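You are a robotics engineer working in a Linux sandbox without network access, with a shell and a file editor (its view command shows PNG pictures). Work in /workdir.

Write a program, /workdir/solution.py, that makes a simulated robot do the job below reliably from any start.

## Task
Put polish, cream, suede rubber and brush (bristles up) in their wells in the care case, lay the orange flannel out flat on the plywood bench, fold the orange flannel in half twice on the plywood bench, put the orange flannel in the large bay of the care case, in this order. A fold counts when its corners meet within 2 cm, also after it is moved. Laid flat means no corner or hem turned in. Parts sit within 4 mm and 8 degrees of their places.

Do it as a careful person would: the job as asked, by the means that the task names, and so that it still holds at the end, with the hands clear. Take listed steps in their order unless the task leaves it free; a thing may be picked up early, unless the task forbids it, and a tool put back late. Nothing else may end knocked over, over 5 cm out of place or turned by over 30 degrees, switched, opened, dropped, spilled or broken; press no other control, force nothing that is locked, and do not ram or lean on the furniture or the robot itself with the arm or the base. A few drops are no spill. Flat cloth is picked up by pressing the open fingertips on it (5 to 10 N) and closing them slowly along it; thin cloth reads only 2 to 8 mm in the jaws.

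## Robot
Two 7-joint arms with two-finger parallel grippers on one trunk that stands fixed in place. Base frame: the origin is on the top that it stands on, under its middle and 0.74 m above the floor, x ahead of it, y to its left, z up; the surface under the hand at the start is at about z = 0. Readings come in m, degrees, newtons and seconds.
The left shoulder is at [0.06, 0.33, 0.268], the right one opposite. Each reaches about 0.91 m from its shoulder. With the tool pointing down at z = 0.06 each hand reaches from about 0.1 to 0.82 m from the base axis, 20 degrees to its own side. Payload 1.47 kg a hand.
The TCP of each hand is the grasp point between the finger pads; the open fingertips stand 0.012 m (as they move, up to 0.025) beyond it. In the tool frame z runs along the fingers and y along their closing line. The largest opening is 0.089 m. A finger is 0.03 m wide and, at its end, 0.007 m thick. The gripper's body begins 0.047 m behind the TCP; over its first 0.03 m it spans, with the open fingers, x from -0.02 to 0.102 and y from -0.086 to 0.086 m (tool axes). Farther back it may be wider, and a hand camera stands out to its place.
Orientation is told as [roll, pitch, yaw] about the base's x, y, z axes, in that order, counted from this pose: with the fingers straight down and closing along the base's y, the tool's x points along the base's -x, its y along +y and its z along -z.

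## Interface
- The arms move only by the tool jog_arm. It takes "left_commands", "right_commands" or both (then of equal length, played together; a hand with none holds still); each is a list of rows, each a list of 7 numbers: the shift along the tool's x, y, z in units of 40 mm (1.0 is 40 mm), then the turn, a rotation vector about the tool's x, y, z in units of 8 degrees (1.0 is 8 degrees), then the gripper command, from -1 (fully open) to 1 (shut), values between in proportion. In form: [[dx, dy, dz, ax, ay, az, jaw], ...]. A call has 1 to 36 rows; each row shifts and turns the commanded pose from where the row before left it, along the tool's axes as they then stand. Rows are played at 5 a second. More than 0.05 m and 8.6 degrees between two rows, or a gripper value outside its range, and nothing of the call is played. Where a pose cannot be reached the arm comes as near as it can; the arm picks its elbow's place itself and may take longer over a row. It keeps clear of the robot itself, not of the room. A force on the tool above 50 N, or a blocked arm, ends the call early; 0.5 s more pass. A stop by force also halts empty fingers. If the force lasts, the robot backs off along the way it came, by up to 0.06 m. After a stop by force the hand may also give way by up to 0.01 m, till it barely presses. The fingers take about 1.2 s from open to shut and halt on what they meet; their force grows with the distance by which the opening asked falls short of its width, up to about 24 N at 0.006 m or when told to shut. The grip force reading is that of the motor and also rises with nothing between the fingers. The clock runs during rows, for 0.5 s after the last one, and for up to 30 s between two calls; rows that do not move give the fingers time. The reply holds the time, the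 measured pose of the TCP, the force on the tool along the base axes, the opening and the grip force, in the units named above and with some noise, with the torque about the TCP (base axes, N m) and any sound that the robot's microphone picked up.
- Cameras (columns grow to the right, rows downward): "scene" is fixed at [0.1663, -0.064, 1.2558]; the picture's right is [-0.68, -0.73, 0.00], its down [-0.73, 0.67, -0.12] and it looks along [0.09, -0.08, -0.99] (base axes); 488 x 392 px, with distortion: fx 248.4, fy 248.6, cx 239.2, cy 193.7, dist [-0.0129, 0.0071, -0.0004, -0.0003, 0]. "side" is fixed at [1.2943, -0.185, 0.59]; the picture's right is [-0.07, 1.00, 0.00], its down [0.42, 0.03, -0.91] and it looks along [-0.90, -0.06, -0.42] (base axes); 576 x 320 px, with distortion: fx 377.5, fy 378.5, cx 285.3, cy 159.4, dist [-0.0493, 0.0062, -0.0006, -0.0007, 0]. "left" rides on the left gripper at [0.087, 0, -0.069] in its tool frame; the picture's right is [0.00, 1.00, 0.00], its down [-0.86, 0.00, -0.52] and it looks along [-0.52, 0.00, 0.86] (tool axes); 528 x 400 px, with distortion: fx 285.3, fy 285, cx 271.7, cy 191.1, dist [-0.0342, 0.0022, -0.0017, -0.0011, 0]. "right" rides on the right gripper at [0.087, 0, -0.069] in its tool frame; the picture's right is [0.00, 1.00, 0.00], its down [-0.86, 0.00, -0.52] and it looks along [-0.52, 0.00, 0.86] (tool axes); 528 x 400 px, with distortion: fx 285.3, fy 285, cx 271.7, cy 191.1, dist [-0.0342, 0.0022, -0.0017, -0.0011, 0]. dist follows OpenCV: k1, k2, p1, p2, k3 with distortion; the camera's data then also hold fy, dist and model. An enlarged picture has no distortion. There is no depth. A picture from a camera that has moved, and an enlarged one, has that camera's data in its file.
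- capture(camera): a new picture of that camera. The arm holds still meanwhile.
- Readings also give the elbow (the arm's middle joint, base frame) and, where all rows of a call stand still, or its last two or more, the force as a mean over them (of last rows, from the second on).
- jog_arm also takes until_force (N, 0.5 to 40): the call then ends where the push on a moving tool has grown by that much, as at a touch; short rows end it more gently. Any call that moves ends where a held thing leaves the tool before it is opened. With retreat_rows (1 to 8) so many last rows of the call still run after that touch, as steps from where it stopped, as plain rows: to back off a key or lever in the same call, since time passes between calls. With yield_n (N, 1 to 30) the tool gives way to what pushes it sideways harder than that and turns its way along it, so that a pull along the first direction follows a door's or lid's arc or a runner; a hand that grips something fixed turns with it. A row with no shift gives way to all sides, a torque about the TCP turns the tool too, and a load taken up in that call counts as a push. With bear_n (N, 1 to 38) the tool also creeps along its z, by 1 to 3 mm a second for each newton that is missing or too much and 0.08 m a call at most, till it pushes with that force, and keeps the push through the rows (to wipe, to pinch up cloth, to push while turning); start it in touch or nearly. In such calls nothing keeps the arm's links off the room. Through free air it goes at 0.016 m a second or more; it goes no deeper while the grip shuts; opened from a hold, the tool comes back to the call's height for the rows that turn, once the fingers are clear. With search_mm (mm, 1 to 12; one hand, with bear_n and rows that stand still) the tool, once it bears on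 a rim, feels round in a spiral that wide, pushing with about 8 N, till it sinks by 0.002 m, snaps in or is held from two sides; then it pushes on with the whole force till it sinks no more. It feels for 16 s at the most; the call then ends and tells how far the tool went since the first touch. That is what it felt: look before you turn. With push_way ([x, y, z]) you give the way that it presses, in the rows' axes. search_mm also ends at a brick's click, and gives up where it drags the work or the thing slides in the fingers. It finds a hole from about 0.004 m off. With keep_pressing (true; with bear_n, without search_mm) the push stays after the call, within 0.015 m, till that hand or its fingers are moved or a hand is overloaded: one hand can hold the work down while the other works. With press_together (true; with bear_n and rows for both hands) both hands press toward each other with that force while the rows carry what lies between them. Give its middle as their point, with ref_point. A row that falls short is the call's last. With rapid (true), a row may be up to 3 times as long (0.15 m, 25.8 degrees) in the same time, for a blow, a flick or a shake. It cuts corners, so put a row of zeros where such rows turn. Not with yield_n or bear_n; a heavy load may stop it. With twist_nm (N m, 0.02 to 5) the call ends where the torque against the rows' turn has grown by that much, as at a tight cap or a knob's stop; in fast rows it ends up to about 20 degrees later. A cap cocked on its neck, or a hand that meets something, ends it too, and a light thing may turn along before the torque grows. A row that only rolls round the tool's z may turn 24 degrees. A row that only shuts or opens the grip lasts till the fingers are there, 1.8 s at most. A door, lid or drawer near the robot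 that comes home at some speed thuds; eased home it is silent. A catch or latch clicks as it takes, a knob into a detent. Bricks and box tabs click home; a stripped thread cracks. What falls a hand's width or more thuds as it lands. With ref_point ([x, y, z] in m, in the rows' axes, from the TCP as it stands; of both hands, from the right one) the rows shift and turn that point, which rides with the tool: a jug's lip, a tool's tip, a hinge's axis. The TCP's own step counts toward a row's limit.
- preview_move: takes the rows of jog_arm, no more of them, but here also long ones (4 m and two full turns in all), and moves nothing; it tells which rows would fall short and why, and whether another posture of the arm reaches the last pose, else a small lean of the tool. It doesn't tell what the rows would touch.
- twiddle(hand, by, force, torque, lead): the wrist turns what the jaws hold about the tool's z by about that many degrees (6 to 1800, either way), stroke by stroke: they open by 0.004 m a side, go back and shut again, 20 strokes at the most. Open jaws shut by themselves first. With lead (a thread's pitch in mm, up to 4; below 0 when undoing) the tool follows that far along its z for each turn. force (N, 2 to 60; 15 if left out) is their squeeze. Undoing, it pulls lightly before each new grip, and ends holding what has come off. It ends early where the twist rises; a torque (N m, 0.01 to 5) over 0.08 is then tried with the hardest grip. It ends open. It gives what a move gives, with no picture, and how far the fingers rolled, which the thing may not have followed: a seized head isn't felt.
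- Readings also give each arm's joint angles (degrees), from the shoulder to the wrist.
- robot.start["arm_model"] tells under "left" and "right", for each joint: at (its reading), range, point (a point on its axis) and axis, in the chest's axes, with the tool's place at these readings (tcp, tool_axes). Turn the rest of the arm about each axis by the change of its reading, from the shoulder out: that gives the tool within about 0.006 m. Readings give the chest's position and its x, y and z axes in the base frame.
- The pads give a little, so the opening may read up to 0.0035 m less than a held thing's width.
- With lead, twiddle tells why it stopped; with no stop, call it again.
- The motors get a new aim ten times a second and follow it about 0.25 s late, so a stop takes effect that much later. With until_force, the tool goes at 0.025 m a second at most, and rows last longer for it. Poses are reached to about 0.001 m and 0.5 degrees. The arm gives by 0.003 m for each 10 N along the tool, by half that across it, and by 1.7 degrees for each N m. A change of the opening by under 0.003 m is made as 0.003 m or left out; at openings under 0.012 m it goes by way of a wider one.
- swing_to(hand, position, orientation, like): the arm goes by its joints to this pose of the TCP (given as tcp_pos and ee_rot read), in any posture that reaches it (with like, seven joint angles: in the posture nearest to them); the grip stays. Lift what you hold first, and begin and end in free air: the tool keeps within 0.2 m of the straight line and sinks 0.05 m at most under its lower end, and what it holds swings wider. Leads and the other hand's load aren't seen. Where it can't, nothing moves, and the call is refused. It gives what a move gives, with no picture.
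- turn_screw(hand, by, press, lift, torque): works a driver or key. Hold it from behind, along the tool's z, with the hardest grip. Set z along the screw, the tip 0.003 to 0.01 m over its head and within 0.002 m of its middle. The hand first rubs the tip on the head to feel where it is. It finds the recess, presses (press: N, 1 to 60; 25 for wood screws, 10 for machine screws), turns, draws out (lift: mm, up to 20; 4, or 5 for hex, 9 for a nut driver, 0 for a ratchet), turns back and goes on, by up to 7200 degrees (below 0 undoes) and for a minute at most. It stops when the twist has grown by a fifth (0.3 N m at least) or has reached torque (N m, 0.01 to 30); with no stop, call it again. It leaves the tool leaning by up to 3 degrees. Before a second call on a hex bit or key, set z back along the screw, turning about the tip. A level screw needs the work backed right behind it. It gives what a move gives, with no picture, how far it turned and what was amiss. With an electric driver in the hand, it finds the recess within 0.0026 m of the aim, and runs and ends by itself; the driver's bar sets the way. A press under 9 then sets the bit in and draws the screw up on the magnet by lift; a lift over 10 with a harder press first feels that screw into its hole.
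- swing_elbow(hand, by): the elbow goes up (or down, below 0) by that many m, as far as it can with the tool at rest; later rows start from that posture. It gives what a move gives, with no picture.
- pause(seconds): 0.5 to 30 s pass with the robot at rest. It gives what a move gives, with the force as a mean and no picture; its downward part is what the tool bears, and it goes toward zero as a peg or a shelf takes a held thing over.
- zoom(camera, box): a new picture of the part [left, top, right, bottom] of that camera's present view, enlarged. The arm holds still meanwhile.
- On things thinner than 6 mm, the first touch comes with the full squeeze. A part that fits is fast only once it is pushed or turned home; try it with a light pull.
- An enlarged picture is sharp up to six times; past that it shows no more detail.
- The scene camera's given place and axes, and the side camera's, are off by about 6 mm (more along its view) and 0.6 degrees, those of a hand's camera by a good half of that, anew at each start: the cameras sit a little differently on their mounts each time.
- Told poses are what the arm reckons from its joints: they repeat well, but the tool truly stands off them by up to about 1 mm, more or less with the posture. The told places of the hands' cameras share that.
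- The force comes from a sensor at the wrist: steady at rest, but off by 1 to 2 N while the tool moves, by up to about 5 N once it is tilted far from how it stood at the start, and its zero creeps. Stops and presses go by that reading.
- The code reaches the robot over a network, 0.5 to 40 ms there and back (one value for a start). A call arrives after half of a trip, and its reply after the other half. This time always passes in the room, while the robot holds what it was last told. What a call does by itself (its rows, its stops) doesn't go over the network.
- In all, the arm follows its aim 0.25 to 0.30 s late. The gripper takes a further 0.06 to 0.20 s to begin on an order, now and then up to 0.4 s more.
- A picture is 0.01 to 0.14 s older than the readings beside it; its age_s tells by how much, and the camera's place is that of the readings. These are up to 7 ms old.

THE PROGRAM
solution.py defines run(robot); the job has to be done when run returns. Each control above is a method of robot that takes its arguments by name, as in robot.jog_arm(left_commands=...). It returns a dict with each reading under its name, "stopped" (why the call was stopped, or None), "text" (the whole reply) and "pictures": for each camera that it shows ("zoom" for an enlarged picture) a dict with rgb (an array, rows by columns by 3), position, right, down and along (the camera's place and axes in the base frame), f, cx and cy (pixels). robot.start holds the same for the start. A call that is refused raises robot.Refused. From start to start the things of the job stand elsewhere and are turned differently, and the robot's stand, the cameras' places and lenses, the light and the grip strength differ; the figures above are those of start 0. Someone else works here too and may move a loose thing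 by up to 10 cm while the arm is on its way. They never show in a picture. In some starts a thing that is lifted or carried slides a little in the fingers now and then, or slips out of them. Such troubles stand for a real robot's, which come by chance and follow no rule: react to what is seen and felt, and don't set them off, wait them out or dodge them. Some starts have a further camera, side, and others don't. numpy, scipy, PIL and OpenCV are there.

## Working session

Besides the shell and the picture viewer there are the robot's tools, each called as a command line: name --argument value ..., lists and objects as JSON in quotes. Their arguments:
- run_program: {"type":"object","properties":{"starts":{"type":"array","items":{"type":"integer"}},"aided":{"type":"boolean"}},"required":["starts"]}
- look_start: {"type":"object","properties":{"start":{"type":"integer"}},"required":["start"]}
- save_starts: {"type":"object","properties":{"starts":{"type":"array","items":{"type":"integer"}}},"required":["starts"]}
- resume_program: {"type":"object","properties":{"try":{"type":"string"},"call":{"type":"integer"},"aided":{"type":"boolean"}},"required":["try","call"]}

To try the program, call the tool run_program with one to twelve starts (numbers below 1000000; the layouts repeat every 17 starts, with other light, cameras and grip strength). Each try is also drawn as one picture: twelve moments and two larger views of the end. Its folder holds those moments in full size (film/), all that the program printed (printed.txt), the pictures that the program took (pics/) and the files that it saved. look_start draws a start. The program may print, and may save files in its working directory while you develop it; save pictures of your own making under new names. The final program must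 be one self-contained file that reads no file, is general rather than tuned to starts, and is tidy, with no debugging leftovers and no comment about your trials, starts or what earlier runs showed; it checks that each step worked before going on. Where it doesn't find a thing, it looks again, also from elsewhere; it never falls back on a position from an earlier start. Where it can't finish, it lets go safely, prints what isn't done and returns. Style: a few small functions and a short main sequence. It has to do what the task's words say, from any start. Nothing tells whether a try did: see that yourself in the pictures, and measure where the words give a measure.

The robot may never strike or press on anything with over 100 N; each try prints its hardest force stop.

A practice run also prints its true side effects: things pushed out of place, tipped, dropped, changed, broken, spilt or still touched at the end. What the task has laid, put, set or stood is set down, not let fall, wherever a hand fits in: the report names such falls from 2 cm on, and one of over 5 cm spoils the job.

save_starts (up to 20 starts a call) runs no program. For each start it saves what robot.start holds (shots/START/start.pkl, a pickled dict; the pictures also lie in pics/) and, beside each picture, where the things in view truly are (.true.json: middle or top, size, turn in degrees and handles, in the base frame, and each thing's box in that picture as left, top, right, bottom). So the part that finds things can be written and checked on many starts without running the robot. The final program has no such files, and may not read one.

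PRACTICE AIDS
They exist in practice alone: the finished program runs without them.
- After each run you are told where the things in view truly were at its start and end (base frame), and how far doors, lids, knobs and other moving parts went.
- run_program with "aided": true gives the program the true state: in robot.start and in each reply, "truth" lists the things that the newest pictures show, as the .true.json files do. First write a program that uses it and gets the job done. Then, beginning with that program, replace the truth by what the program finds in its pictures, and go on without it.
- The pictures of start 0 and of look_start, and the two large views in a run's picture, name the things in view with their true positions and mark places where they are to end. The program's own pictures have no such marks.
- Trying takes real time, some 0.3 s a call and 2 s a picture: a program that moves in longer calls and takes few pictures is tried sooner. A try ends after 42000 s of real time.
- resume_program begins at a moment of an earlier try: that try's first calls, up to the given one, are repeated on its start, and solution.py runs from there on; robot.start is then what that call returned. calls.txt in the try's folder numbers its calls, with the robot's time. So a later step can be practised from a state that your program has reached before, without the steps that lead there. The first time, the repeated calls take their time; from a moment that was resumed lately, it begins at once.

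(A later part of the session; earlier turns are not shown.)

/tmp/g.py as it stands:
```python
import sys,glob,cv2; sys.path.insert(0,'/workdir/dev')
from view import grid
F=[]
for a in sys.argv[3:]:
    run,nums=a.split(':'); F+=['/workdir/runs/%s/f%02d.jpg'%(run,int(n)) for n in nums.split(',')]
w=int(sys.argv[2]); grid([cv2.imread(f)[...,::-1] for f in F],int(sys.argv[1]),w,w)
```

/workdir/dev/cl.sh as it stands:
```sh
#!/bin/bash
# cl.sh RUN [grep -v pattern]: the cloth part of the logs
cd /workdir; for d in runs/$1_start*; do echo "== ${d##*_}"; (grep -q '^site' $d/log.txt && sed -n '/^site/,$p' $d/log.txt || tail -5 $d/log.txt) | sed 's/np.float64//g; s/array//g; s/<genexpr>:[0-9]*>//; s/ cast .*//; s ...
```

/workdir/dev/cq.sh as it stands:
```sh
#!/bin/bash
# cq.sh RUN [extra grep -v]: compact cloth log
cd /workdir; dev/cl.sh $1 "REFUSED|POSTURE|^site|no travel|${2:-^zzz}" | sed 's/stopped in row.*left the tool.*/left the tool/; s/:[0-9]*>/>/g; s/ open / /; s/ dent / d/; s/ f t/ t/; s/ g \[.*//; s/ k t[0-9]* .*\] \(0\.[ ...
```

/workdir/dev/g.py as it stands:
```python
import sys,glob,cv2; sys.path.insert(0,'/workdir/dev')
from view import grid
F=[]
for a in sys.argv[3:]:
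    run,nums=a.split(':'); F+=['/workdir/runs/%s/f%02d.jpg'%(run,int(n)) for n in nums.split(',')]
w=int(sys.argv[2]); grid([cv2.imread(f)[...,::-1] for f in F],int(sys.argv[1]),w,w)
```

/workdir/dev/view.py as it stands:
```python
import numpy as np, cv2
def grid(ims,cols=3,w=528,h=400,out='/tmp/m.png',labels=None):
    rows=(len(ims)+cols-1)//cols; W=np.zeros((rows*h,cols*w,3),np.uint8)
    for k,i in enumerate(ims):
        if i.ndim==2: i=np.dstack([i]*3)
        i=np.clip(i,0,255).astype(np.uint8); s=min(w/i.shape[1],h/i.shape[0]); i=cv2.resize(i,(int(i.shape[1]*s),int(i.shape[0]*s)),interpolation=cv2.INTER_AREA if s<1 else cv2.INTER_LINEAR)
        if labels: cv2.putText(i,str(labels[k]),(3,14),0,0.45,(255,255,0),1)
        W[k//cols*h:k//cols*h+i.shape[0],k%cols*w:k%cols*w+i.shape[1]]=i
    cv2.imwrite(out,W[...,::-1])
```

run_program --starts '[0,1,4,5,6,7,8,10,11,12,13,15]' --aided true

```text
start 0: the program ran to its end; ended at 607 s after 293 calls; force stops 0; side effects: none; picture: runs/061_start0/film.png
truly, at the start (base frame, m): red polish tin middle [0.272, -0.315, 0.025], turned 90.0 degrees; blue cream jar middle [0.285, 0.074, 0.02], turned -176.0 degrees; shoe brush middle [0.247, -0.17, 0.028], turned 169.0 degrees; grey suede rubber middle [0.292, -0.058, 0.024], turned -130.0 degrees; orange flannel middle [0.347, 0.228, 0.019], its own corners [[0.432, 0.246, 0.001], [0.34, 0.307, 0.001], [0.243, 0.209, 0.011], [0.421, 0.149, 0.005]], 28% lying open; plywood bench top [0.202, -0.21, 0.0], turned 90.0 degrees; large bay of the care case top [0.442, -0.233, 0.017], turned 90.0 degrees; wooden care case middle [0.442, -0.16, 0.027], turned 90.0 degrees; care kit board middle [0.387, -0.16, 0.006], turned 90.0 degrees
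truly, at the end (base frame, m): red polish tin middle [0.272, -0.315, 0.025], turned 90.0 degrees; blue cream jar middle [0.25, 0.057, 0.02], turned -131.0 degrees; shoe brush middle [0.247, -0.17, 0.028], turned 169.0 degrees; grey suede rubber middle [0.292, -0.058, 0.024], turned -130.0 degrees; orange flannel middle [0.375, 0.238, 0.002], its own corners [[0.284, 0.093, 0.006], [0.277, 0.327, 0.008], [0.51, 0.339, 0.005], [0.523, 0.101, 0.001]], 79% lying open; plywood bench top [0.202, -0.21, 0.0], turned 90.0 degrees; large bay of the care case top [0.442, -0.233, 0.017], turned 90.0 degrees; near waist margin middle [0.22, 0.726, 0.186], turned to 75.9 degrees (shut 0.0, open 80.0); far heel margin middle [0.158, 0.673, 0.186], turned to 74.5 degrees (shut 0.0, open 80.0); near ball margin middle [0.226, 0.779, 0.187], turned to 77.9 degrees (shut 0.0, open 80.0)
truly, parts that move: near waist margin turns from 0 (shut) to 80 (open) degrees: 75.9 at the start, 75.9 to 75.9 on the way, 75.9 at the end; far heel margin turns from 0 (shut) to 80 (open) degrees: 74.5 at the start, 74.5 to 74.5 on the way, 74.5 at the end; near ball margin turns from 0 (shut) to 80 (open) degrees: 77.9 at the start, 77.9 to 77.9 on the way, 77.9 at the end; far waist margin turns from 0 (shut) to 80 (open) degrees: 74.1 at the start, 74.1 to 74.1 on the way, 74.1 at the end; far ball margin turns from 0 (shut) to 80 (open) degrees: 76.6 at the start, 76.6 to 76.6 on the way, 76.6 at the end
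Not finished: practice limit

start 1: the program ran to its end; ended at 192 s after 103 calls; force stops 0; side effects: none; picture: runs/061_start1/film.png
truly, at the start (base frame, m): red polish tin middle [0.222, -0.365, 0.025], turned 90.0 degrees; blue cream jar middle [0.134, -0.107, 0.021], turned 119.0 degrees; shoe brush middle [0.153, -0.213, 0.026], turned 161.0 degrees; grey suede rubber middle [0.153, 0.005, 0.012], turned 36.0 degrees; orange flannel middle [0.257, 0.154, 0.018], its own corners [[0.348, 0.184, 0.013], [0.241, 0.222, 0.001], [0.165, 0.089, 0.001], [0.339, 0.09, 0.002]], 26% lying open; plywood bench top [0.152, -0.26, 0.0], turned 90.0 degrees; large bay of the care case top [0.392, -0.282, 0.017], turned 90.0 degrees; wooden care case middle [0.392, -0.21, 0.027], turned 90.0 degrees; care kit board middle [0.337, -0.21, 0.006], turned 90.0 degrees
truly, at the end (base frame, m): red polish tin middle [0.222, -0.365, 0.025], turned 90.0 degrees; blue cream jar middle [0.134, -0.107, 0.021], turned 119.0 degrees; shoe brush middle [0.153, -0.213, 0.026], turned 161.0 degrees; grey suede rubber middle [0.153, 0.005, 0.012], turned 36.0 degrees; orange flannel middle [0.395, 0.149, 0.001], its own corners [[0.551, 0.288, 0.001], [0.534, -0.005, 0.001], [0.239, 0.011, 0.001], [0.259, 0.296, 0.004]], 99% lying open; plywood bench top [0.152, -0.26, 0.0], turned 90.0 degrees; large bay of the care case top [0.392, -0.282, 0.017], turned 90.0 degrees; near heel margin middle [0.166, 0.623, 0.186], turned to 77.1 degrees (shut 0.0, open 80.0); near waist margin middle [0.17, 0.676, 0.186], turned to 75.9 degrees (shut 0.0, open 80.0); far heel margin middle [0.108, 0.623, 0.186], turned to 74.5 degrees (shut 0.0, open 80.0);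 near ball margin middle [0.176, 0.729, 0.187], turned to 77.9 degrees (shut 0.0, open 80.0); far waist margin middle [0.104, 0.676, 0.186], turned to 74.1 degrees (shut 0.0, open 80.0); far ball margin middle [0.1, 0.729, 0.186], turned to 76.6 degrees (shut 0.0, open 80.0)
truly, parts that move: near heel margin turns from 0 (shut) to 80 (open) degrees: 77.1 at the start, 77.1 to 77.1 on the way, 77.1 at the end; near waist margin turns from 0 (shut) to 80 (open) degrees: 75.9 at the start, 75.9 to 75.9 on the way, 75.9 at the end; far heel margin turns from 0 (shut) to 80 (open) degrees: 74.5 at the start, 74.5 to 74.5 on the way, 74.5 at the end; near ball margin turns from 0 (shut) to 80 (open) degrees: 77.9 at the start, 77.9 to 77.9 on the way, 77.9 at the end; far waist margin turns from 0 (shut) to 80 (open) degrees: 74.1 at the start, 74.1 to 74.1 on the way, 74.1 at the end; far ball margin turns from 0 (shut) to 80 (open) degrees: 76.6 at the start, 76.6 to 76.6 on the way, 76.6 at the end
Not finished: flat

start 4: the program ran to its end; ended at 420 s after 211 calls; force stops 0; side effects: none; picture: runs/061_start4/film.png
truly, at the start (base frame, m): red polish tin middle [0.222, -0.315, 0.025], turned 90.0 degrees; blue cream jar middle [0.148, 0.053, 0.021], turned -117.0 degrees; shoe brush middle [0.222, -0.195, 0.028], turned 90.0 degrees; grey suede rubber middle [0.155, -0.044, 0.021], turned 163.0 degrees; orange flannel middle [0.32, 0.152, 0.016], its own corners [[0.392, 0.196, 0.001], [0.285, 0.228, 0.002], [0.223, 0.127, 0.023], [0.443, 0.113, 0.003]], 33% lying open; plywood bench top [0.152, -0.21, 0.0], turned 90.0 degrees; large bay of the care case top [0.392, -0.232, 0.017], turned 90.0 degrees; wooden care case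 middle [0.392, -0.16, 0.027], turned 90.0 degrees; care kit board middle [0.337, -0.16, 0.006], turned 90.0 degrees
truly, at the end (base frame, m): red polish tin middle [0.222, -0.315, 0.025], turned 90.0 degrees; blue cream jar middle [0.148, 0.053, 0.021], turned -117.0 degrees; shoe brush middle [0.222, -0.195, 0.028], turned 90.0 degrees; grey suede rubber middle [0.155, -0.044, 0.021], turned 163.0 degrees; orange flannel middle [0.398, 0.182, 0.001], its own corners [[0.557, 0.319, 0.001], [0.261, 0.339, 0.001], [0.24, 0.045, 0.001], [0.536, 0.028, 0.002]], 100% lying open; plywood bench top [0.152, -0.21, 0.0], turned 90.0 degrees; large bay of the care case top [0.392, -0.232, 0.017], turned 90.0 degrees; near heel margin middle [0.166, 0.673, 0.186], turned to 77.1 degrees (shut 0.0, open 80.0); near waist margin middle [0.17, 0.726, 0.186], turned to 75.9 degrees (shut 0.0, open 80.0); far heel margin middle [0.108, 0.673, 0.186], turned to 74.5 degrees (shut 0.0, open 80.0); near ball margin middle [0.176, 0.779, 0.187], turned to 77.9 degrees (shut 0.0, open 80.0); far waist margin middle [0.104, 0.726, 0.186], turned to 74.1 degrees (shut 0.0, open 80.0); far ball margin middle [0.1, 0.779, 0.186], turned to 76.6 degrees (shut 0.0, open 80.0)
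truly, parts that move: near heel margin turns from 0 (shut) to 80 (open) degrees: 77.1 at the start, 77.1 to 77.1 on the way, 77.1 at the end; near waist margin turns from 0 (shut) to 80 (open) degrees: 75.9 at the start, 75.9 to 75.9 on the way, 75.9 at the end; far heel margin turns from 0 (shut) to 80 (open) degrees: 74.5 at the start, 74.5 to 74.5 on the way, 74.5 at the end; near ball margin turns from 0 (shut) to 80 (open) degrees: 77.9 at the start, 77.9 to 77.9 on the way, 77.9 at the end; far waist margin turns from 0 (shut) to 80 (open) degrees: 74.1 at the start, 74.1 to 74.1 on the way, 74.1 at the end; far ball margin turns from 0 (shut) to 80 (open) degrees: 76.6 at the start, 76.6 to 76.6 on the way, 76.6 at the end
Not finished: flat

start 5: the program ran to its end; ended at 257 s after 128 calls; force stops 0; side effects: none; picture: runs/061_start5/film.png
truly, at the start (base frame, m): red polish tin middle [0.222, -0.315, 0.025], turned 90.0 degrees; blue cream jar middle [0.188, -0.003, 0.033], turned -89.0 degrees; shoe brush middle [0.222, -0.195, 0.028], turned 90.0 degrees; grey suede rubber middle [0.152, -0.08, 0.02], turned -146.0 degrees; orange flannel middle [0.249, 0.14, 0.021], its own corners [[0.339, 0.163, 0.001], [0.253, 0.209, 0.002], [0.144, 0.153, 0.001], [0.285, 0.056, 0.004]], 27% lying open; plywood bench top [0.152, -0.21, 0.0], turned 90.0 degrees; large bay of the care case top [0.392, -0.232, 0.017], turned 90.0 degrees; wooden care case middle [0.392, -0.16, 0.027], turned 90.0 degrees; care kit board middle [0.337, -0.16, 0.006], turned 90.0 degrees
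truly, at the end (base frame, m): red polish tin middle [0.222, -0.315, 0.025], turned 90.0 degrees; blue cream jar middle [0.188, -0.003, 0.033], turned -89.0 degrees; shoe brush middle [0.222, -0.195, 0.028], turned 90.0 degrees; grey suede rubber middle [0.152, -0.08, 0.02], turned -146.0 degrees; orange flannel middle [0.399, 0.19, 0.001], its own corners [[0.556, 0.329, 0.002], [0.265, 0.346, 0.001], [0.242, 0.051, 0.001], [0.536, 0.037, 0.003]], 100% lying open; plywood bench top [0.152, -0.21, 0.0], turned 90.0 degrees; large bay of the care case top [0.392, -0.232, 0.017], turned 90.0 degrees; near heel margin middle [0.166, 0.673, 0.186], turned to 77.1 degrees (shut 0.0, open 80.0); near waist margin middle [0.17, 0.726, 0.186], turned to 75.9 degrees (shut 0.0, open 80.0); far heel margin middle [0.108, 0.673, 0.186], turned to 74.5 degrees (shut 0.0, open 80.0); near ball margin middle [0.176, 0.779, 0.187], turned to 77.9 degrees (shut 0.0, open 80.0); far waist margin middle [0.104, 0.726, 0.186], turned to 74.1 degrees (shut 0.0, open 80.0); far ball margin middle [0.1, 0.779, 0.186], turned to 76.6 degrees (shut 0.0, open 80.0)
truly, parts that move: near heel margin turns from 0 (shut) to 80 (open) degrees: 77.1 at the start, 77.1 to 77.1 on the way, 77.1 at the end; near waist margin turns from 0 (shut) to 80 (open) degrees: 75.9 at the start, 75.9 to 75.9 on the way, 75.9 at the end; far heel margin turns from 0 (shut) to 80 (open) degrees: 74.5 at the start, 74.5 to 74.5 on the way, 74.5 at the end; near ball margin turns from 0 (shut) to 80 (open) degrees: 77.9 at the start, 77.9 to 77.9 on the way, 77.9 at the end; far waist margin turns from 0 (shut) to 80 (open) degrees: 74.1 at the start, 74.1 to 74.1 on the way, 74.1 at the end; far ball margin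 turns from 0 (shut) to 80 (open) degrees: 76.6 at the start, 76.6 to 76.6 on the way, 76.6 at the end
Not finished: flat

start 6: the program ran to its end; ended at 267 s after 131 calls; force stops 0; side effects: none; picture: runs/061_start6/film.png
truly, at the start (base frame, m): red polish tin middle [0.222, -0.315, 0.025], turned 90.0 degrees; blue cream jar middle [0.138, 0.018, 0.021], turned 156.0 degrees; shoe brush middle [0.222, -0.195, 0.028], turned 90.0 degrees; grey suede rubber middle [0.138, -0.055, 0.016], turned -90.0 degrees; orange flannel middle [0.274, 0.186, 0.016], its own corners [[0.365, 0.192, 0.001], [0.273, 0.252, 0.002], [0.18, 0.205, 0.01], [0.352, 0.089, 0.003]], 30% lying open; plywood bench top [0.152, -0.21, 0.0], turned 90.0 degrees; large bay of the care case top [0.392, -0.232, 0.017], turned 90.0 degrees; wooden care case middle [0.392, -0.16, 0.027], turned 90.0 degrees; care kit board middle [0.337, -0.16, 0.006], turned 90.0 degrees
truly, at the end (base frame, m): red polish tin middle [0.222, -0.315, 0.025], turned 90.0 degrees; blue cream jar middle [0.138, 0.018, 0.021], turned 156.0 degrees; shoe brush middle [0.222, -0.195, 0.028], turned 90.0 degrees; grey suede rubber middle [0.138, -0.055, 0.016], turned -90.0 degrees; orange flannel middle [0.397, 0.191, 0.001], its own corners [[0.558, 0.325, 0.002], [0.267, 0.351, 0.001], [0.236, 0.056, 0.001], [0.532, 0.033, 0.002]], 100% lying open; plywood bench top [0.152, -0.21, 0.0], turned 90.0 degrees; large bay of the care case top [0.392, -0.232, 0.017], turned 90.0 degrees
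Not finished: flat

start 7: the program ran to its end; ended at 343 s after 178 calls; force stops 0; side effects: none; picture: runs/061_start7/film.png
truly, at the start (base frame, m): red polish tin middle [0.272, -0.365, 0.025], turned 90.0 degrees; blue cream jar middle [0.171, -0.126, 0.02], turned -86.0 degrees; shoe brush middle [0.272, -0.245, 0.028], turned 90.0 degrees; grey suede rubber middle [0.237, 0.026, 0.012], turned 2.0 degrees; orange flannel middle [0.413, 0.148, 0.016], its own corners [[0.505, 0.155, 0.012], [0.412, 0.21, 0.001], [0.284, 0.132, 0.005], [0.447, 0.062, 0.001]], 31% lying open; plywood bench top [0.202, -0.26, 0.0], turned 90.0 degrees; large bay of the care case top [0.442, -0.282, 0.017], turned 90.0 degrees; wooden care case middle [0.442, -0.21, 0.027], turned 90.0 degrees; care kit board middle [0.387, -0.21, 0.006], turned 90.0 degrees
truly, at the end (base frame, m): red polish tin middle [0.272, -0.365, 0.025], turned 90.0 degrees; blue cream jar middle [0.171, -0.126, 0.02], turned -86.0 degrees; shoe brush middle [0.272, -0.245, 0.028], turned 90.0 degrees; grey suede rubber middle [0.202, 0.012, 0.012], turned 33.0 degrees; orange flannel middle [0.443, 0.152, 0.001], its own corners [[0.294, 0.297, 0.001], [0.589, 0.3, 0.001], [0.593, 0.005, 0.001], [0.299, 0.004, 0.003]], 100% lying open; plywood bench top [0.202, -0.26, 0.0], turned 90.0 degrees; large bay of the care case top [0.442, -0.282, 0.017], turned 90.0 degrees
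Not finished: flat

start 8: the program ran to its end; ended at 262 s after 137 calls; force stops 0; side effects: none; picture: runs/061_start8/film.png
truly, at the start (base frame, m): red polish tin middle [0.222, -0.315, 0.025], turned 90.0 degrees; blue cream jar middle [0.194, -0.041, 0.033], turned 144.0 degrees; shoe brush middle [0.222, -0.195, 0.028], turned 90.0 degrees; grey suede rubber middle [0.158, -0.124, 0.021], turned -170.0 degrees; orange flannel middle [0.305, 0.166, 0.017], its own corners [[0.391, 0.169, 0.007], [0.304, 0.236, 0.002], [0.202, 0.164, 0.006], [0.347, 0.075, 0.005]], 29% lying open; plywood bench top [0.152, -0.21, 0.0], turned 90.0 degrees; large bay of the care case top [0.392, -0.232, 0.017], turned 90.0 degrees; wooden care case middle [0.392, -0.16, 0.027], turned 90.0 degrees; care kit board middle [0.337, -0.16, 0.006], turned 90.0 degrees
truly, at the end (base frame, m): red polish tin middle [0.222, -0.315, 0.025], turned 90.0 degrees; blue cream jar middle [0.194, -0.041, 0.033], turned 144.0 degrees; shoe brush middle [0.222, -0.195, 0.028], turned 90.0 degrees; grey suede rubber middle [0.158, -0.124, 0.021], turned -170.0 degrees; orange flannel middle [0.397, 0.18, 0.001], its own corners [[0.556, 0.314, 0.001], [0.263, 0.339, 0.001], [0.241, 0.046, 0.001], [0.531, 0.029, 0.002]], 99% lying open; plywood bench top [0.152, -0.21, 0.0], turned 90.0 degrees; large bay of the care case top [0.392, -0.232, 0.017], turned 90.0 degrees; near heel margin middle [0.166, 0.673, 0.186], turned to 77.1 degrees (shut 0.0, open 80.0); near waist margin middle [0.17, 0.726, 0.186], turned to 75.9 degrees (shut 0.0, open 80.0); far heel margin middle [0.108, 0.673, 0.186], turned to 74.5 degrees (shut 0.0, open 80.0)
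truly, parts that move: near heel margin turns from 0 (shut) to 80 (open) degrees: 77.1 at the start, 77.1 to 77.1 on the way, 77.1 at the end; near waist margin turns from 0 (shut) to 80 (open) degrees: 75.9 at the start, 75.9 to 75.9 on the way, 75.9 at the end; far heel margin turns from 0 (shut) to 80 (open) degrees: 74.5 at the start, 74.5 to 74.5 on the way, 74.5 at the end
Not finished: flat

start 10: the program ran to its end; ended at 193 s after 105 calls; force stops 0; side effects: none; picture: runs/061_start10/film.png
truly, at the start (base frame, m): red polish tin middle [0.222, -0.315, 0.025], turned 90.0 degrees; blue cream jar middle [0.209, 0.079, 0.02], turned -178.0 degrees; shoe brush middle [0.222, -0.195, 0.028], turned 90.0 degrees; grey suede rubber middle [0.153, -0.123, 0.02], turned -165.0 degrees; orange flannel middle [0.304, 0.206, 0.018], its own corners [[0.373, 0.253, 0.001], [0.268, 0.269, 0.002], [0.21, 0.138, 0.001], [0.411, 0.174, 0.004]], 32% lying open; large bay of the care case top [0.392, -0.233, 0.017], turned 90.0 degrees; wooden care case middle [0.392, -0.16, 0.027], turned 90.0 degrees; care kit board middle [0.337, -0.16, 0.006], turned 90.0 degrees
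truly, at the end (base frame, m): red polish tin middle [0.222, -0.315, 0.025], turned 90.0 degrees; blue cream jar middle [0.209, 0.079, 0.02], turned -178.0 degrees; shoe brush middle [0.222, -0.195, 0.028], turned 90.0 degrees; grey suede rubber middle [0.153, -0.123, 0.02], turned -165.0 degrees; orange flannel middle [0.398, 0.193, 0.001], its own corners [[0.266, 0.352, 0.001], [0.556, 0.324, 0.002], [0.532, 0.031, 0.001], [0.239, 0.061, 0.001]], 100% lying open; plywood bench top [0.152, -0.21, 0.0], turned 90.0 degrees; large bay of the care case top [0.392, -0.233, 0.017], turned 90.0 degrees; near waist margin middle [0.17, 0.726, 0.186], turned to 75.9 degrees (shut 0.0, open 80.0)
truly, parts that move: near waist margin turns from 0 (shut) to 80 (open) degrees: 75.9 at the start, 75.9 to 75.9 on the way, 75.9 at the end
Not finished: flat

start 11: the program ran to its end; ended at 317 s after 154 calls; force stops 0; side effects: none; picture: runs/061_start11/film.png
truly, at the start (base frame, m): red polish tin middle [0.222, -0.315, 0.025], turned 90.0 degrees; blue cream jar middle [0.13, -0.108, 0.021], turned -84.0 degrees; shoe brush middle [0.222, -0.195, 0.028], turned 90.0 degrees; grey suede rubber middle [0.125, -0.019, 0.012], turned 5.0 degrees; orange flannel middle [0.381, 0.199, 0.017], its own corners [[0.472, 0.214, 0.001], [0.364, 0.272, 0.002], [0.271, 0.184, 0.001], [0.473, 0.125, 0.003]], 32% lying open; plywood bench top [0.152, -0.21, 0.0], turned 90.0 degrees; large bay of the care case top [0.392, -0.232, 0.017], turned 90.0 degrees; wooden care case middle [0.392, -0.16, 0.027], turned 90.0 degrees; care kit board middle [0.337, -0.16, 0.006], turned 90.0 degrees
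truly, at the end (base frame, m): red polish tin middle [0.222, -0.315, 0.025], turned 90.0 degrees; blue cream jar middle [0.13, -0.108, 0.021], turned -84.0 degrees; shoe brush middle [0.222, -0.195, 0.028], turned 90.0 degrees; grey suede rubber middle [0.125, -0.019, 0.012], turned 5.0 degrees; orange flannel middle [0.4, 0.192, 0.001], its own corners [[0.264, 0.352, 0.002], [0.558, 0.328, 0.001], [0.537, 0.034, 0.001], [0.244, 0.056, 0.001]], 100% lying open; plywood bench top [0.152, -0.21, 0.0], turned 90.0 degrees; large bay of the care case top [0.392, -0.232, 0.017], turned 90.0 degrees
Not finished: flat

start 12: the program ran to its end; ended at 338 s after 168 calls; force stops 0; side effects: care flannel on the floor; picture: runs/061_start12/film.png
truly, at the start (base frame, m): red polish tin middle [0.222, -0.315, 0.025], turned 90.0 degrees; blue cream jar middle [0.147, -0.031, 0.026], turned 64.0 degrees; shoe brush middle [0.199, -0.164, 0.028], turned 166.0 degrees; grey suede rubber middle [0.141, 0.04, 0.012], turned 168.0 degrees; orange flannel middle [0.282, 0.147, 0.019], its own corners [[0.37, 0.157, 0.001], [0.267, 0.213, 0.002], [0.181, 0.149, 0.003], [0.359, 0.062, 0.004]], 29% lying open; plywood bench top [0.152, -0.21, 0.0], turned 90.0 degrees; large bay of the care case top [0.392, -0.232, 0.017], turned 90.0 degrees; wooden care case middle [0.392, -0.16, 0.027], turned 90.0 degrees; care kit board middle [0.337, -0.16, 0.006], turned 90.0 degrees
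truly, at the end (base frame, m): red polish tin middle [0.222, -0.315, 0.025], turned 90.0 degrees; blue cream jar middle [0.147, -0.031, 0.026], turned 64.0 degrees; shoe brush middle [0.199, -0.164, 0.028], turned 166.0 degrees; grey suede rubber middle [0.141, 0.04, 0.012], turned 168.0 degrees; orange flannel middle [0.561, 0.263, -0.728], its own corners [[0.6, 0.373, -0.739], [0.546, 0.15, -0.731], [0.575, 0.149, -0.737], [0.501, 0.377, -0.737]], 34% lying open; plywood bench top [0.152, -0.21, 0.0], turned 90.0 degrees; large bay of the care case top [0.392, -0.232, 0.017], turned 90.0 degrees; near heel margin middle [0.166, 0.673, 0.186], turned to 77.1 degrees (shut 0.0, open 80.0); near waist margin middle [0.17, 0.726, 0.186], turned to 75.9 degrees (shut 0.0, open 80.0); far heel margin middle [0.108, 0.673, 0.186], turned to 74.5 degrees (shut 0.0, open 80.0); near ball margin middle [0.176, 0.779, 0.187], turned to 77.9 degrees (shut 0.0, open 80.0); far waist margin middle [0.104, 0.726, 0.186], turned to 74.1 degrees (shut 0.0, open 80.0); far ball margin middle [0.1, 0.779, 0.186], turned to 76.6 degrees (shut 0.0, open 80.0)
truly, parts that move: near heel margin turns from 0 (shut) to 80 (open) degrees: 77.1 at the start, 77.1 to 77.1 on the way, 77.1 at the end; near waist margin turns from 0 (shut) to 80 (open) degrees: 75.9 at the start, 75.9 to 75.9 on the way, 75.9 at the end; far heel margin turns from 0 (shut) to 80 (open) degrees: 74.5 at the start, 74.5 to 74.5 on the way, 74.5 at the end; near ball margin turns from 0 (shut) to 80 (open) degrees: 77.9 at the start, 77.9 to 77.9 on the way, 77.9 at the end; far waist margin turns from 0 (shut) to 80 (open) degrees: 74.1 at the start, 74.1 to 74.1 on the way, 74.1 at the end; far ball margin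 turns from 0 (shut) to 80 (open) degrees: 76.6 at the start, 76.6 to 76.6 on the way, 76.6 at the end
Not finished: the flannel was not found

start 13: the program ran to its end; ended at 287 s after 144 calls; force stops 0; side effects: none; picture: runs/061_start13/film.png
truly, at the start (base frame, m): red polish tin middle [0.222, -0.315, 0.025], turned 90.0 degrees; blue cream jar middle [0.169, 0.05, 0.021], turned 166.0 degrees; shoe brush middle [0.152, -0.149, 0.026], turned 6.0 degrees; grey suede rubber middle [0.183, -0.081, 0.024], turned -15.0 degrees; orange flannel middle [0.259, 0.144, 0.019], its own corners [[0.339, 0.167, 0.001], [0.255, 0.222, 0.002], [0.184, 0.15, 0.048], [0.342, 0.073, 0.005]], 24% lying open; plywood bench top [0.152, -0.21, 0.0], turned 90.0 degrees; large bay of the care case top [0.392, -0.232, 0.017], turned 90.0 degrees; wooden care case middle [0.392, -0.16, 0.027], turned 90.0 degrees; care kit board middle [0.337, -0.16, 0.006], turned 90.0 degrees
truly, at the end (base frame, m): red polish tin middle [0.222, -0.315, 0.025], turned 90.0 degrees; blue cream jar middle [0.169, 0.05, 0.021], turned 166.0 degrees; shoe brush middle [0.152, -0.149, 0.026], turned 6.0 degrees; grey suede rubber middle [0.183, -0.081, 0.024], turned -15.0 degrees; orange flannel middle [0.395, 0.184, 0.001], its own corners [[0.535, 0.03, 0.001], [0.553, 0.316, 0.003], [0.262, 0.343, 0.001], [0.24, 0.048, 0.005]], 100% lying open; plywood bench top [0.152, -0.21, 0.0], turned 90.0 degrees; large bay of the care case top [0.392, -0.233, 0.017], turned 90.0 degrees; near heel margin middle [0.166, 0.673, 0.186], turned to 77.1 degrees (shut 0.0, open 80.0); near waist margin middle [0.17, 0.726, 0.186], turned to 75.9 degrees (shut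 0.0, open 80.0); far heel margin middle [0.108, 0.673, 0.186], turned to 74.5 degrees (shut 0.0, open 80.0); near ball margin middle [0.176, 0.779, 0.187], turned to 77.9 degrees (shut 0.0, open 80.0); far waist margin middle [0.104, 0.726, 0.186], turned to 74.1 degrees (shut 0.0, open 80.0); far ball margin middle [0.1, 0.779, 0.186], turned to 76.6 degrees (shut 0.0, open 80.0)
truly, parts that move: near heel margin turns from 0 (shut) to 80 (open) degrees: 77.1 at the start, 77.1 to 77.1 on the way, 77.1 at the end; near waist margin turns from 0 (shut) to 80 (open) degrees: 75.9 at the start, 75.9 to 75.9 on the way, 75.9 at the end; far heel margin turns from 0 (shut) to 80 (open) degrees: 74.5 at the start, 74.5 to 74.5 on the way, 74.5 at the end; near ball margin turns from 0 (shut) to 80 (open) degrees: 77.9 at the start, 77.9 to 77.9 on the way, 77.9 at the end; far waist margin turns from 0 (shut) to 80 (open) degrees: 74.1 at the start, 74.1 to 74.1 on the way, 74.1 at the end; far ball margin turns from 0 (shut) to 80 (open) degrees: 76.6 at the start, 76.6 to 76.6 on the way, 76.6 at the end
Not finished: flat

start 15: the program ran to its end; ended at 383 s after 194 calls; force stops 0; side effects: none; picture: runs/061_start15/film.png
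truly, at the start (base frame, m): red polish tin middle [0.222, -0.315, 0.025], turned 90.0 degrees; blue cream jar middle [0.176, 0.072, 0.021], turned 153.0 degrees; shoe brush middle [0.222, -0.195, 0.028], turned 90.0 degrees; grey suede rubber middle [0.158, -0.056, 0.021], turned -136.0 degrees; orange flannel middle [0.287, 0.219, 0.02], its own corners [[0.368, 0.234, 0.005], [0.283, 0.296, 0.002], [0.268, 0.214, 0.044], [0.347, 0.147, 0.004]], 22% lying open; plywood bench top [0.152, -0.21, 0.0], turned 90.0 degrees; large bay of the care case top [0.392, -0.232, 0.017], turned 90.0 degrees; wooden care case middle [0.392, -0.16, 0.027], turned 90.0 degrees; care kit board middle [0.337, -0.16, 0.006], turned 90.0 degrees
truly, at the end (base frame, m): red polish tin middle [0.222, -0.315, 0.025], turned 90.0 degrees; blue cream jar middle [0.176, 0.072, 0.021], turned 154.0 degrees; shoe brush middle [0.222, -0.195, 0.028], turned 90.0 degrees; grey suede rubber middle [0.158, -0.056, 0.021], turned -136.0 degrees; orange flannel middle [0.398, 0.185, 0.001], its own corners [[0.272, 0.349, 0.001], [0.233, 0.057, 0.001], [0.527, 0.026, 0.01], [0.564, 0.312, 0.004]], 100% lying open; plywood bench top [0.152, -0.21, 0.0], turned 90.0 degrees; large bay of the care case top [0.392, -0.232, 0.017], turned 90.0 degrees
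Not finished: flat
```

```bash
cd /workdir; dev/cq.sh 061
```

```text
== start0 
#0 t41 [206,175] d63 r27 0.28 SHORT t 69.2 right F15-d0 l=5.5 r1=1.8 [2.7,2.4] sp 124>130 
#1 t105 [285,261] d66 r19 0.66 b8-c0 l=2.5 r=1.5 [2.0,2.4] sp 198>240 STOP t 143.3 left the tool 
#2 t166 [283,148] d59 r26 0.30 F0-F12/45/0 l=1.8 r1=3.7 [2.0,4.1] sp 154>178 SHORT t 220.6 right 
#3 t232 [275,197] d86 r26 0.41 empty34 [1.5,12.4] c1-F8/-45/0 l2=2.2 r=3.4 [2.0,11.2] sp 190>196 
#4 t294 [265,264] d32 r21 0.73 F7-a0 l=2.0 r=1.6 [2.4,2.4] sp 206>230 
#5 t363 [272,268] d11 r16 0.79 SHORT t 389.1 right F0-d6 l=2.2 r=1.7 [2.7,2.7] sp 203>215 
#6 t424 [268,265] d12 r10 0.80 SHORT t 453.6 right F1-a1 l=1.8 r=1.6 [2.4,2.4] sp 206>218 
#7 t487 [268,267] d13 r17 0.81 SHORT t 513.8 right F1-d1 l=2.1 r=1.6 [2.4,2.4] sp 208>214 
#8 t546 [272,267] d11 r16 0.80 SHORT t 572.4 right F1-a0 l=2.1 r=1.7 [2.7,2.4] sp 206>212 
#9 t604 [268,266] d11 r15 0.79 END t607 0.79 
== start1 
#0 t38 [226,157] d61 r25 0.26 F4-d2 l1=5.1 r=1.2 [2.0,2.0] sp 112>118 
#1 t103 [299,267] d68 r19 0.75 SHORT t 130.4 right a1-b1 l2=1.2 r=1.2 [2.3,2.9] EDGE 
#2 t156 [297,235] d14 r13 0.80 
#3 t188 [299,297] d11 r11 [0] 0.99 END t192 0.99 
== start10 
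#0 t35 [225,179] d78 r26 0.32 F10-d2 l=6.5 r=0.7 [4.1,2.4] sp 126>150 
#1 t107 [277,251] d51 r26 0.68 SHORT t 133.2 right b1-c0 l=1.2 r=0.9 [2.4,2.4] EDGE 
#2 t161 [298,237] d9 r6 0.81 
#3 t190 [300,298] d9 r4 [0] 1.00 END t193 1.00 
== start11 
#0 t36 [206,179] d56 r29 0.32 F9-d0 l1=6.2 r=1.1 [2.9,2.3] sp 113>113 
#1 t100 [309,212] d46 r19 0.60 F1-c0 l=2.0 r=1.2 [4.3,2.3] sp 157>193 
#2 t168 [280,238] d21 r17 0.69 F0-d0 l=2.1 r=1.2 [2.9,2.9] sp 165>171 
#3 t230 [297,266] d65 r15 0.83 b0-c1 l=1.4 r=1.3 [2.9,2.9] EDGE 
#4 t284 [297,240] d5 r7 0.84 
#5 t313 [301,299] d7 r7 [0] 1.00 END t317 1.00 
== start12 
#0 t38 [191,184] d67 r27 0.29 F11-d1 l=5.6 r=1.4 [2.9,2.9] sp 126>144 
#1 t103 [302,201] d57 r14 0.61 b3-c0 l=2.8 r=1.4 [4.1,2.9] sp 136>154 
#2 t174 [265,211] d22 r19 0.59 SHORT t 199.3 right a5-d0 l=2.8 r=1.4 [2.9,2.9] sp 136>148 
#3 t234 [272,267] d67 r24 0.73 F8-F1 l1=1.2 r=1.9 [1.9,3.6] EDGE END t338 0.34 
== start13 
#0 t38 [199,168] d86 r26 0.24 empty34 [3.3,0.0] F13-d0 l=11.9 r=1.9 [2.9,2.4] sp 128>164 
#1 t115 [298,253] d44 r23 0.77 no:a0-b0 SHORT t 146.1 right b0-a0 l1=1.4 r1=0.9 [2.4,2.4] sp 251>251 EDGE 
#2 t171 [292,234] d36 r14 0.76 
#3 t202 [296,294] d37 r11 0.95 b0-a0 l=1.0 r=1.4 [2.4,2.4] EDGE 
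#4 t255 [295,238] d7 r10 0.82 
#5 t283 [299,297] d8 r7 [0] 1.00 END t287 1.00 
== start15 
#0 t39 [191,162] d75 r23 0.22 F15-F16 l=9.0 r=2.7 [2.0,3.2] sp 139>175 
#1 t106 [262,253] d93 r23 0.58 SHORT t 131.7 right a6-b0 l1=1.8 r=1.5 [3.2,2.3] sp 198>234 
#2 t170 [278,273] d19 r21 0.79 SHORT t 197.0 right F3-c0 l=2.0 r=1.6 [3.2,2.9] sp 209>221 
#3 t235 [268,267] d19 r9 0.79 F2-b0 l=1.9 r=1.4 [2.3,2.9] sp 208>220 
#4 t300 [298,269] d33 r16 0.89 SHORT t 326.0 right d1-c1 l=1.5 r=1.5 [2.9,2.9] EDGE 
#5 t349 [296,238] d7 r7 0.83 
#6 t379 [300,296] d7 r6 [0] 1.00 END t383 1.00 
== start4 
#0 t37 [194,187] d56 r24 0.33 F6-d1 l=6.7 r1=1.4 [3.2,2.3] sp 122>122 
#1 t101 [307,232] d61 r10 0.63 no:F3-F1 xF1-F3 l1=2.5 r1=2.9 F1-c0 l=1.9 r=1.4 [2.9,2.9] sp 174>192 
#2 t184 [270,244] d49 r16 0.65 F2-d0 l=1.8 r=1.2 [2.3,2.3] sp 139>145 
#3 t243 [279,265] d53 r21 0.72 xF5-F10 l2=2.3 r=2.0 SHORT t 296.6 right b1-c1 l=1.1 r=1.0 [2.9,2.3] sp 199>241 
#4 t337 [301,270] d6 r4 0.90 a0-d1 l=1.1 r=1.2 [2.9,2.9] EDGE 
#5 t387 [298,238] d6 r5 0.83 
#6 t416 [300,297] d7 r5 [0] 1.00 END t420 1.00 
== start5 
#0 t39 [203,177] d72 r27 0.27 F15-d7 l=5.0 r=2.2 [2.9,2.9] sp 127>145 
#1 t106 [275,228] d23 r23 0.68 b1-c0 l=1.3 r=1.9 [1.9,2.6] sp 215>233 
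#2 t174 [297,270] d45 r29 0.86 a0-d0 l=1.3 r=1.6 [2.9,2.9] EDGE 
#3 t223 [298,237] d7 r7 0.84 
#4 t253 [300,297] d8 r6 [0] 1.00 END t257 1.00 
== start6 
#0 t38 [199,178] d43 r26 0.30 F8-d0 l=6.8 r1=1.7 [2.9,2.0] sp 128>134 
#1 t105 [282,249] d43 r19 0.67 SHORT t 140.5 right b1-c0 l=1.3 r=1.3 [2.0,2.4] sp 187>235 
#2 t182 [296,272] d43 r17 0.87 a0-d0 l=1.3 r=1.0 [2.4,2.9] EDGE 
#3 t234 [297,237] d6 r10 0.82 
#4 t263 [300,299] d7 r6 [0] 1.00 END t267 1.00 
== start7 
#0 t35 [240,178] d92 r28 0.31 F7-F2 l=5.3 r=2.1 [4.9,2.3] sp 141>171 
#1 t101 [240,229] d65 r23 0.49 empty34 [2.9,0.0] b0-F4 l=1.2 r=2.0 [2.9,2.3] sp 120>162 
#2 t180 [265,253] d48 r22 0.64 a0-d0 l=0.9 r=1.2 [2.9,2.3] sp 148>250 
#3 t257 [301,269] d8 r16 0.90 b1-c1 l=1.1 r=1.0 [2.9,2.9] EDGE 
#4 t309 [299,238] d6 r11 0.85 
#5 t339 [299,299] d6 r10 [0] 1.00 END t343 1.00 
== start8 
#0 t35 [234,159] d74 r27 0.29 F4-F9 l=5.9 r1=3.1 [3.2,2.5] sp 127>145 
#1 t100 [289,213] d72 r22 0.58 b5-F0 l=2.7 r1=1.9 [2.5,2.5] sp 146>224 
#2 t173 [295,259] d15 r17 0.83 a1-d0 l=1.2 r=1.2 [2.7,2.5] EDGE 
#3 t230 [296,235] d7 r7 0.85 
#4 t258 [298,297] d12 r8 [0] 0.99 END t262 0.99 
```

```bash
cd /workdir; python dev/g.py 6 300 061_start0:4,5,6,7,8,9 061_start12:1,2,3 061_start4:1,2,3 061_start15:1,2,3,4 061_start13:1,3 061_start1:1 061_start10:1 061_start11:1,2,3 061_start7:3; grep -h SHORT runs/061_start{1,0}/log.txt | cut -c1-330 | head -4
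```

```text
  SHORT t 130.4 right [   0.4906    0.1929    0.0612 -215.8       0.6489   -0.468     0.    ] [-0.0016 -0.0019 -0.0077 -0.0003 -0.347   0.3736  0.    ] [50.2, 52.0, 0.4, 68.5, -0.3, 59.2, 86.4] [-0.1, -0.1, 0.1] 
  SHORT t 69.2 right [   0.3792    0.1769    0.0635 -250.8962   11.8187    3.1554    0.    ] [-0.0016 -0.003  -0.0068 -0.0564 -0.3148  0.2951  0.    ] [54.0, 31.9, 1.7, 105.3, 14.4, 36.1, 115.2] [0.2, 0.4, 0.4] 
  SHORT t 220.6 right [   0.2408    0.1389    0.1071 -270.4003    0.3993   -0.1028    0.04  ] [ 0.0003 -0.0058 -0.0058  0.1983 -0.9979  0.5049  0.    ] [74.9, 15.4, -6.5, 119.8, 2.6, 45.7, 157.0] [0.0, -0.1, -0.4] 
  SHORT t 389.1 right [   0.4896    0.1233    0.0616 -273.9006    0.0522   -0.7052    0.    ] [-0.001  -0.002  -0.0069  0.0011 -0.2721  0.4195  0.    ] [46.8, 40.7, -0.3, 88.2, -0.3, 51.1, 140.7] [0.1, -0.1, -0.2] 
```

View /tmp/m.png

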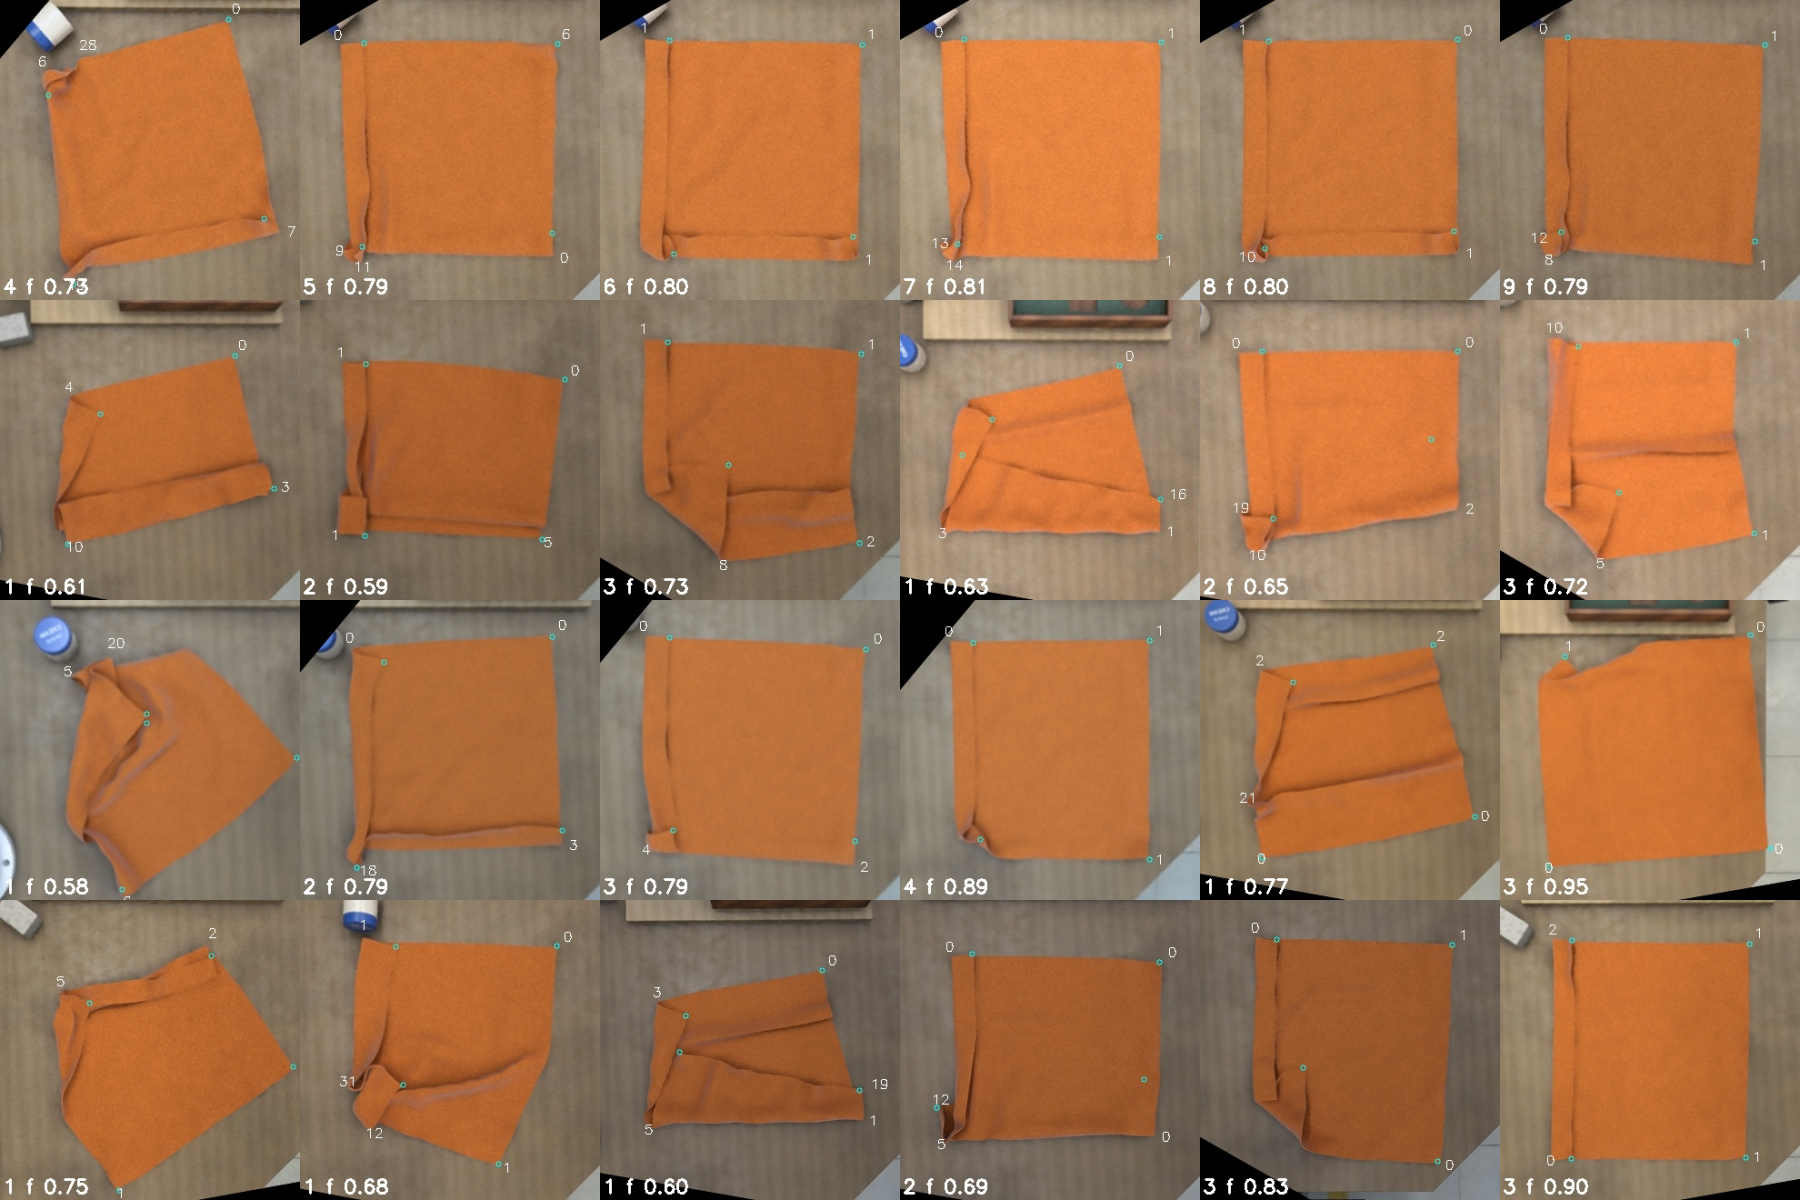

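```bash
cd /workdir; ls runs/061_start12/film | head -30; grep -n "" runs/061_start12/calls.txt | sed -n '108,135p' | cut -c1-200
```

```text
00_0s.png
01_18s.png
02_38s.png
03_56s.png
04_85s.png
05_108s.png
06_142s.png
07_171s.png
08_207s.png
09_244s.png
10_296s.png
11_338s.png
108:108 228.0 s swing_to
109:109 230.3 s swing_to
110:110 230.4 s preview_move
111:111 231.7 s jog_arm
112:112 231.7 s zoom
113:113 233.7 s swing_to
114:114 233.8 s zoom
115:115 240.7 s swing_to
116:116 244.3 s swing_to
117:117 244.4 s preview_move
118:118 245.7 s jog_arm
119:119 245.7 s preview_move
120:120 248.8 s jog_arm
121:121 250.2 s jog_arm
122:122 251.5 s jog_arm
123:123 252.9 s jog_arm
124:124 261.0 s jog_arm
125:125 262.8 s jog_arm
126:126 264.3 s pause
127:127 268.7 s jog_arm
128:128 269.9 s jog_arm
129:129 271.0 s jog_arm
130:130 272.2 s jog_arm
131:131 278.9 s jog_arm
132:132 280.2 s jog_arm
133:133 283.0 s jog_arm
134:134 284.6 s jog_arm
135:135 288.1 s swing_to
```

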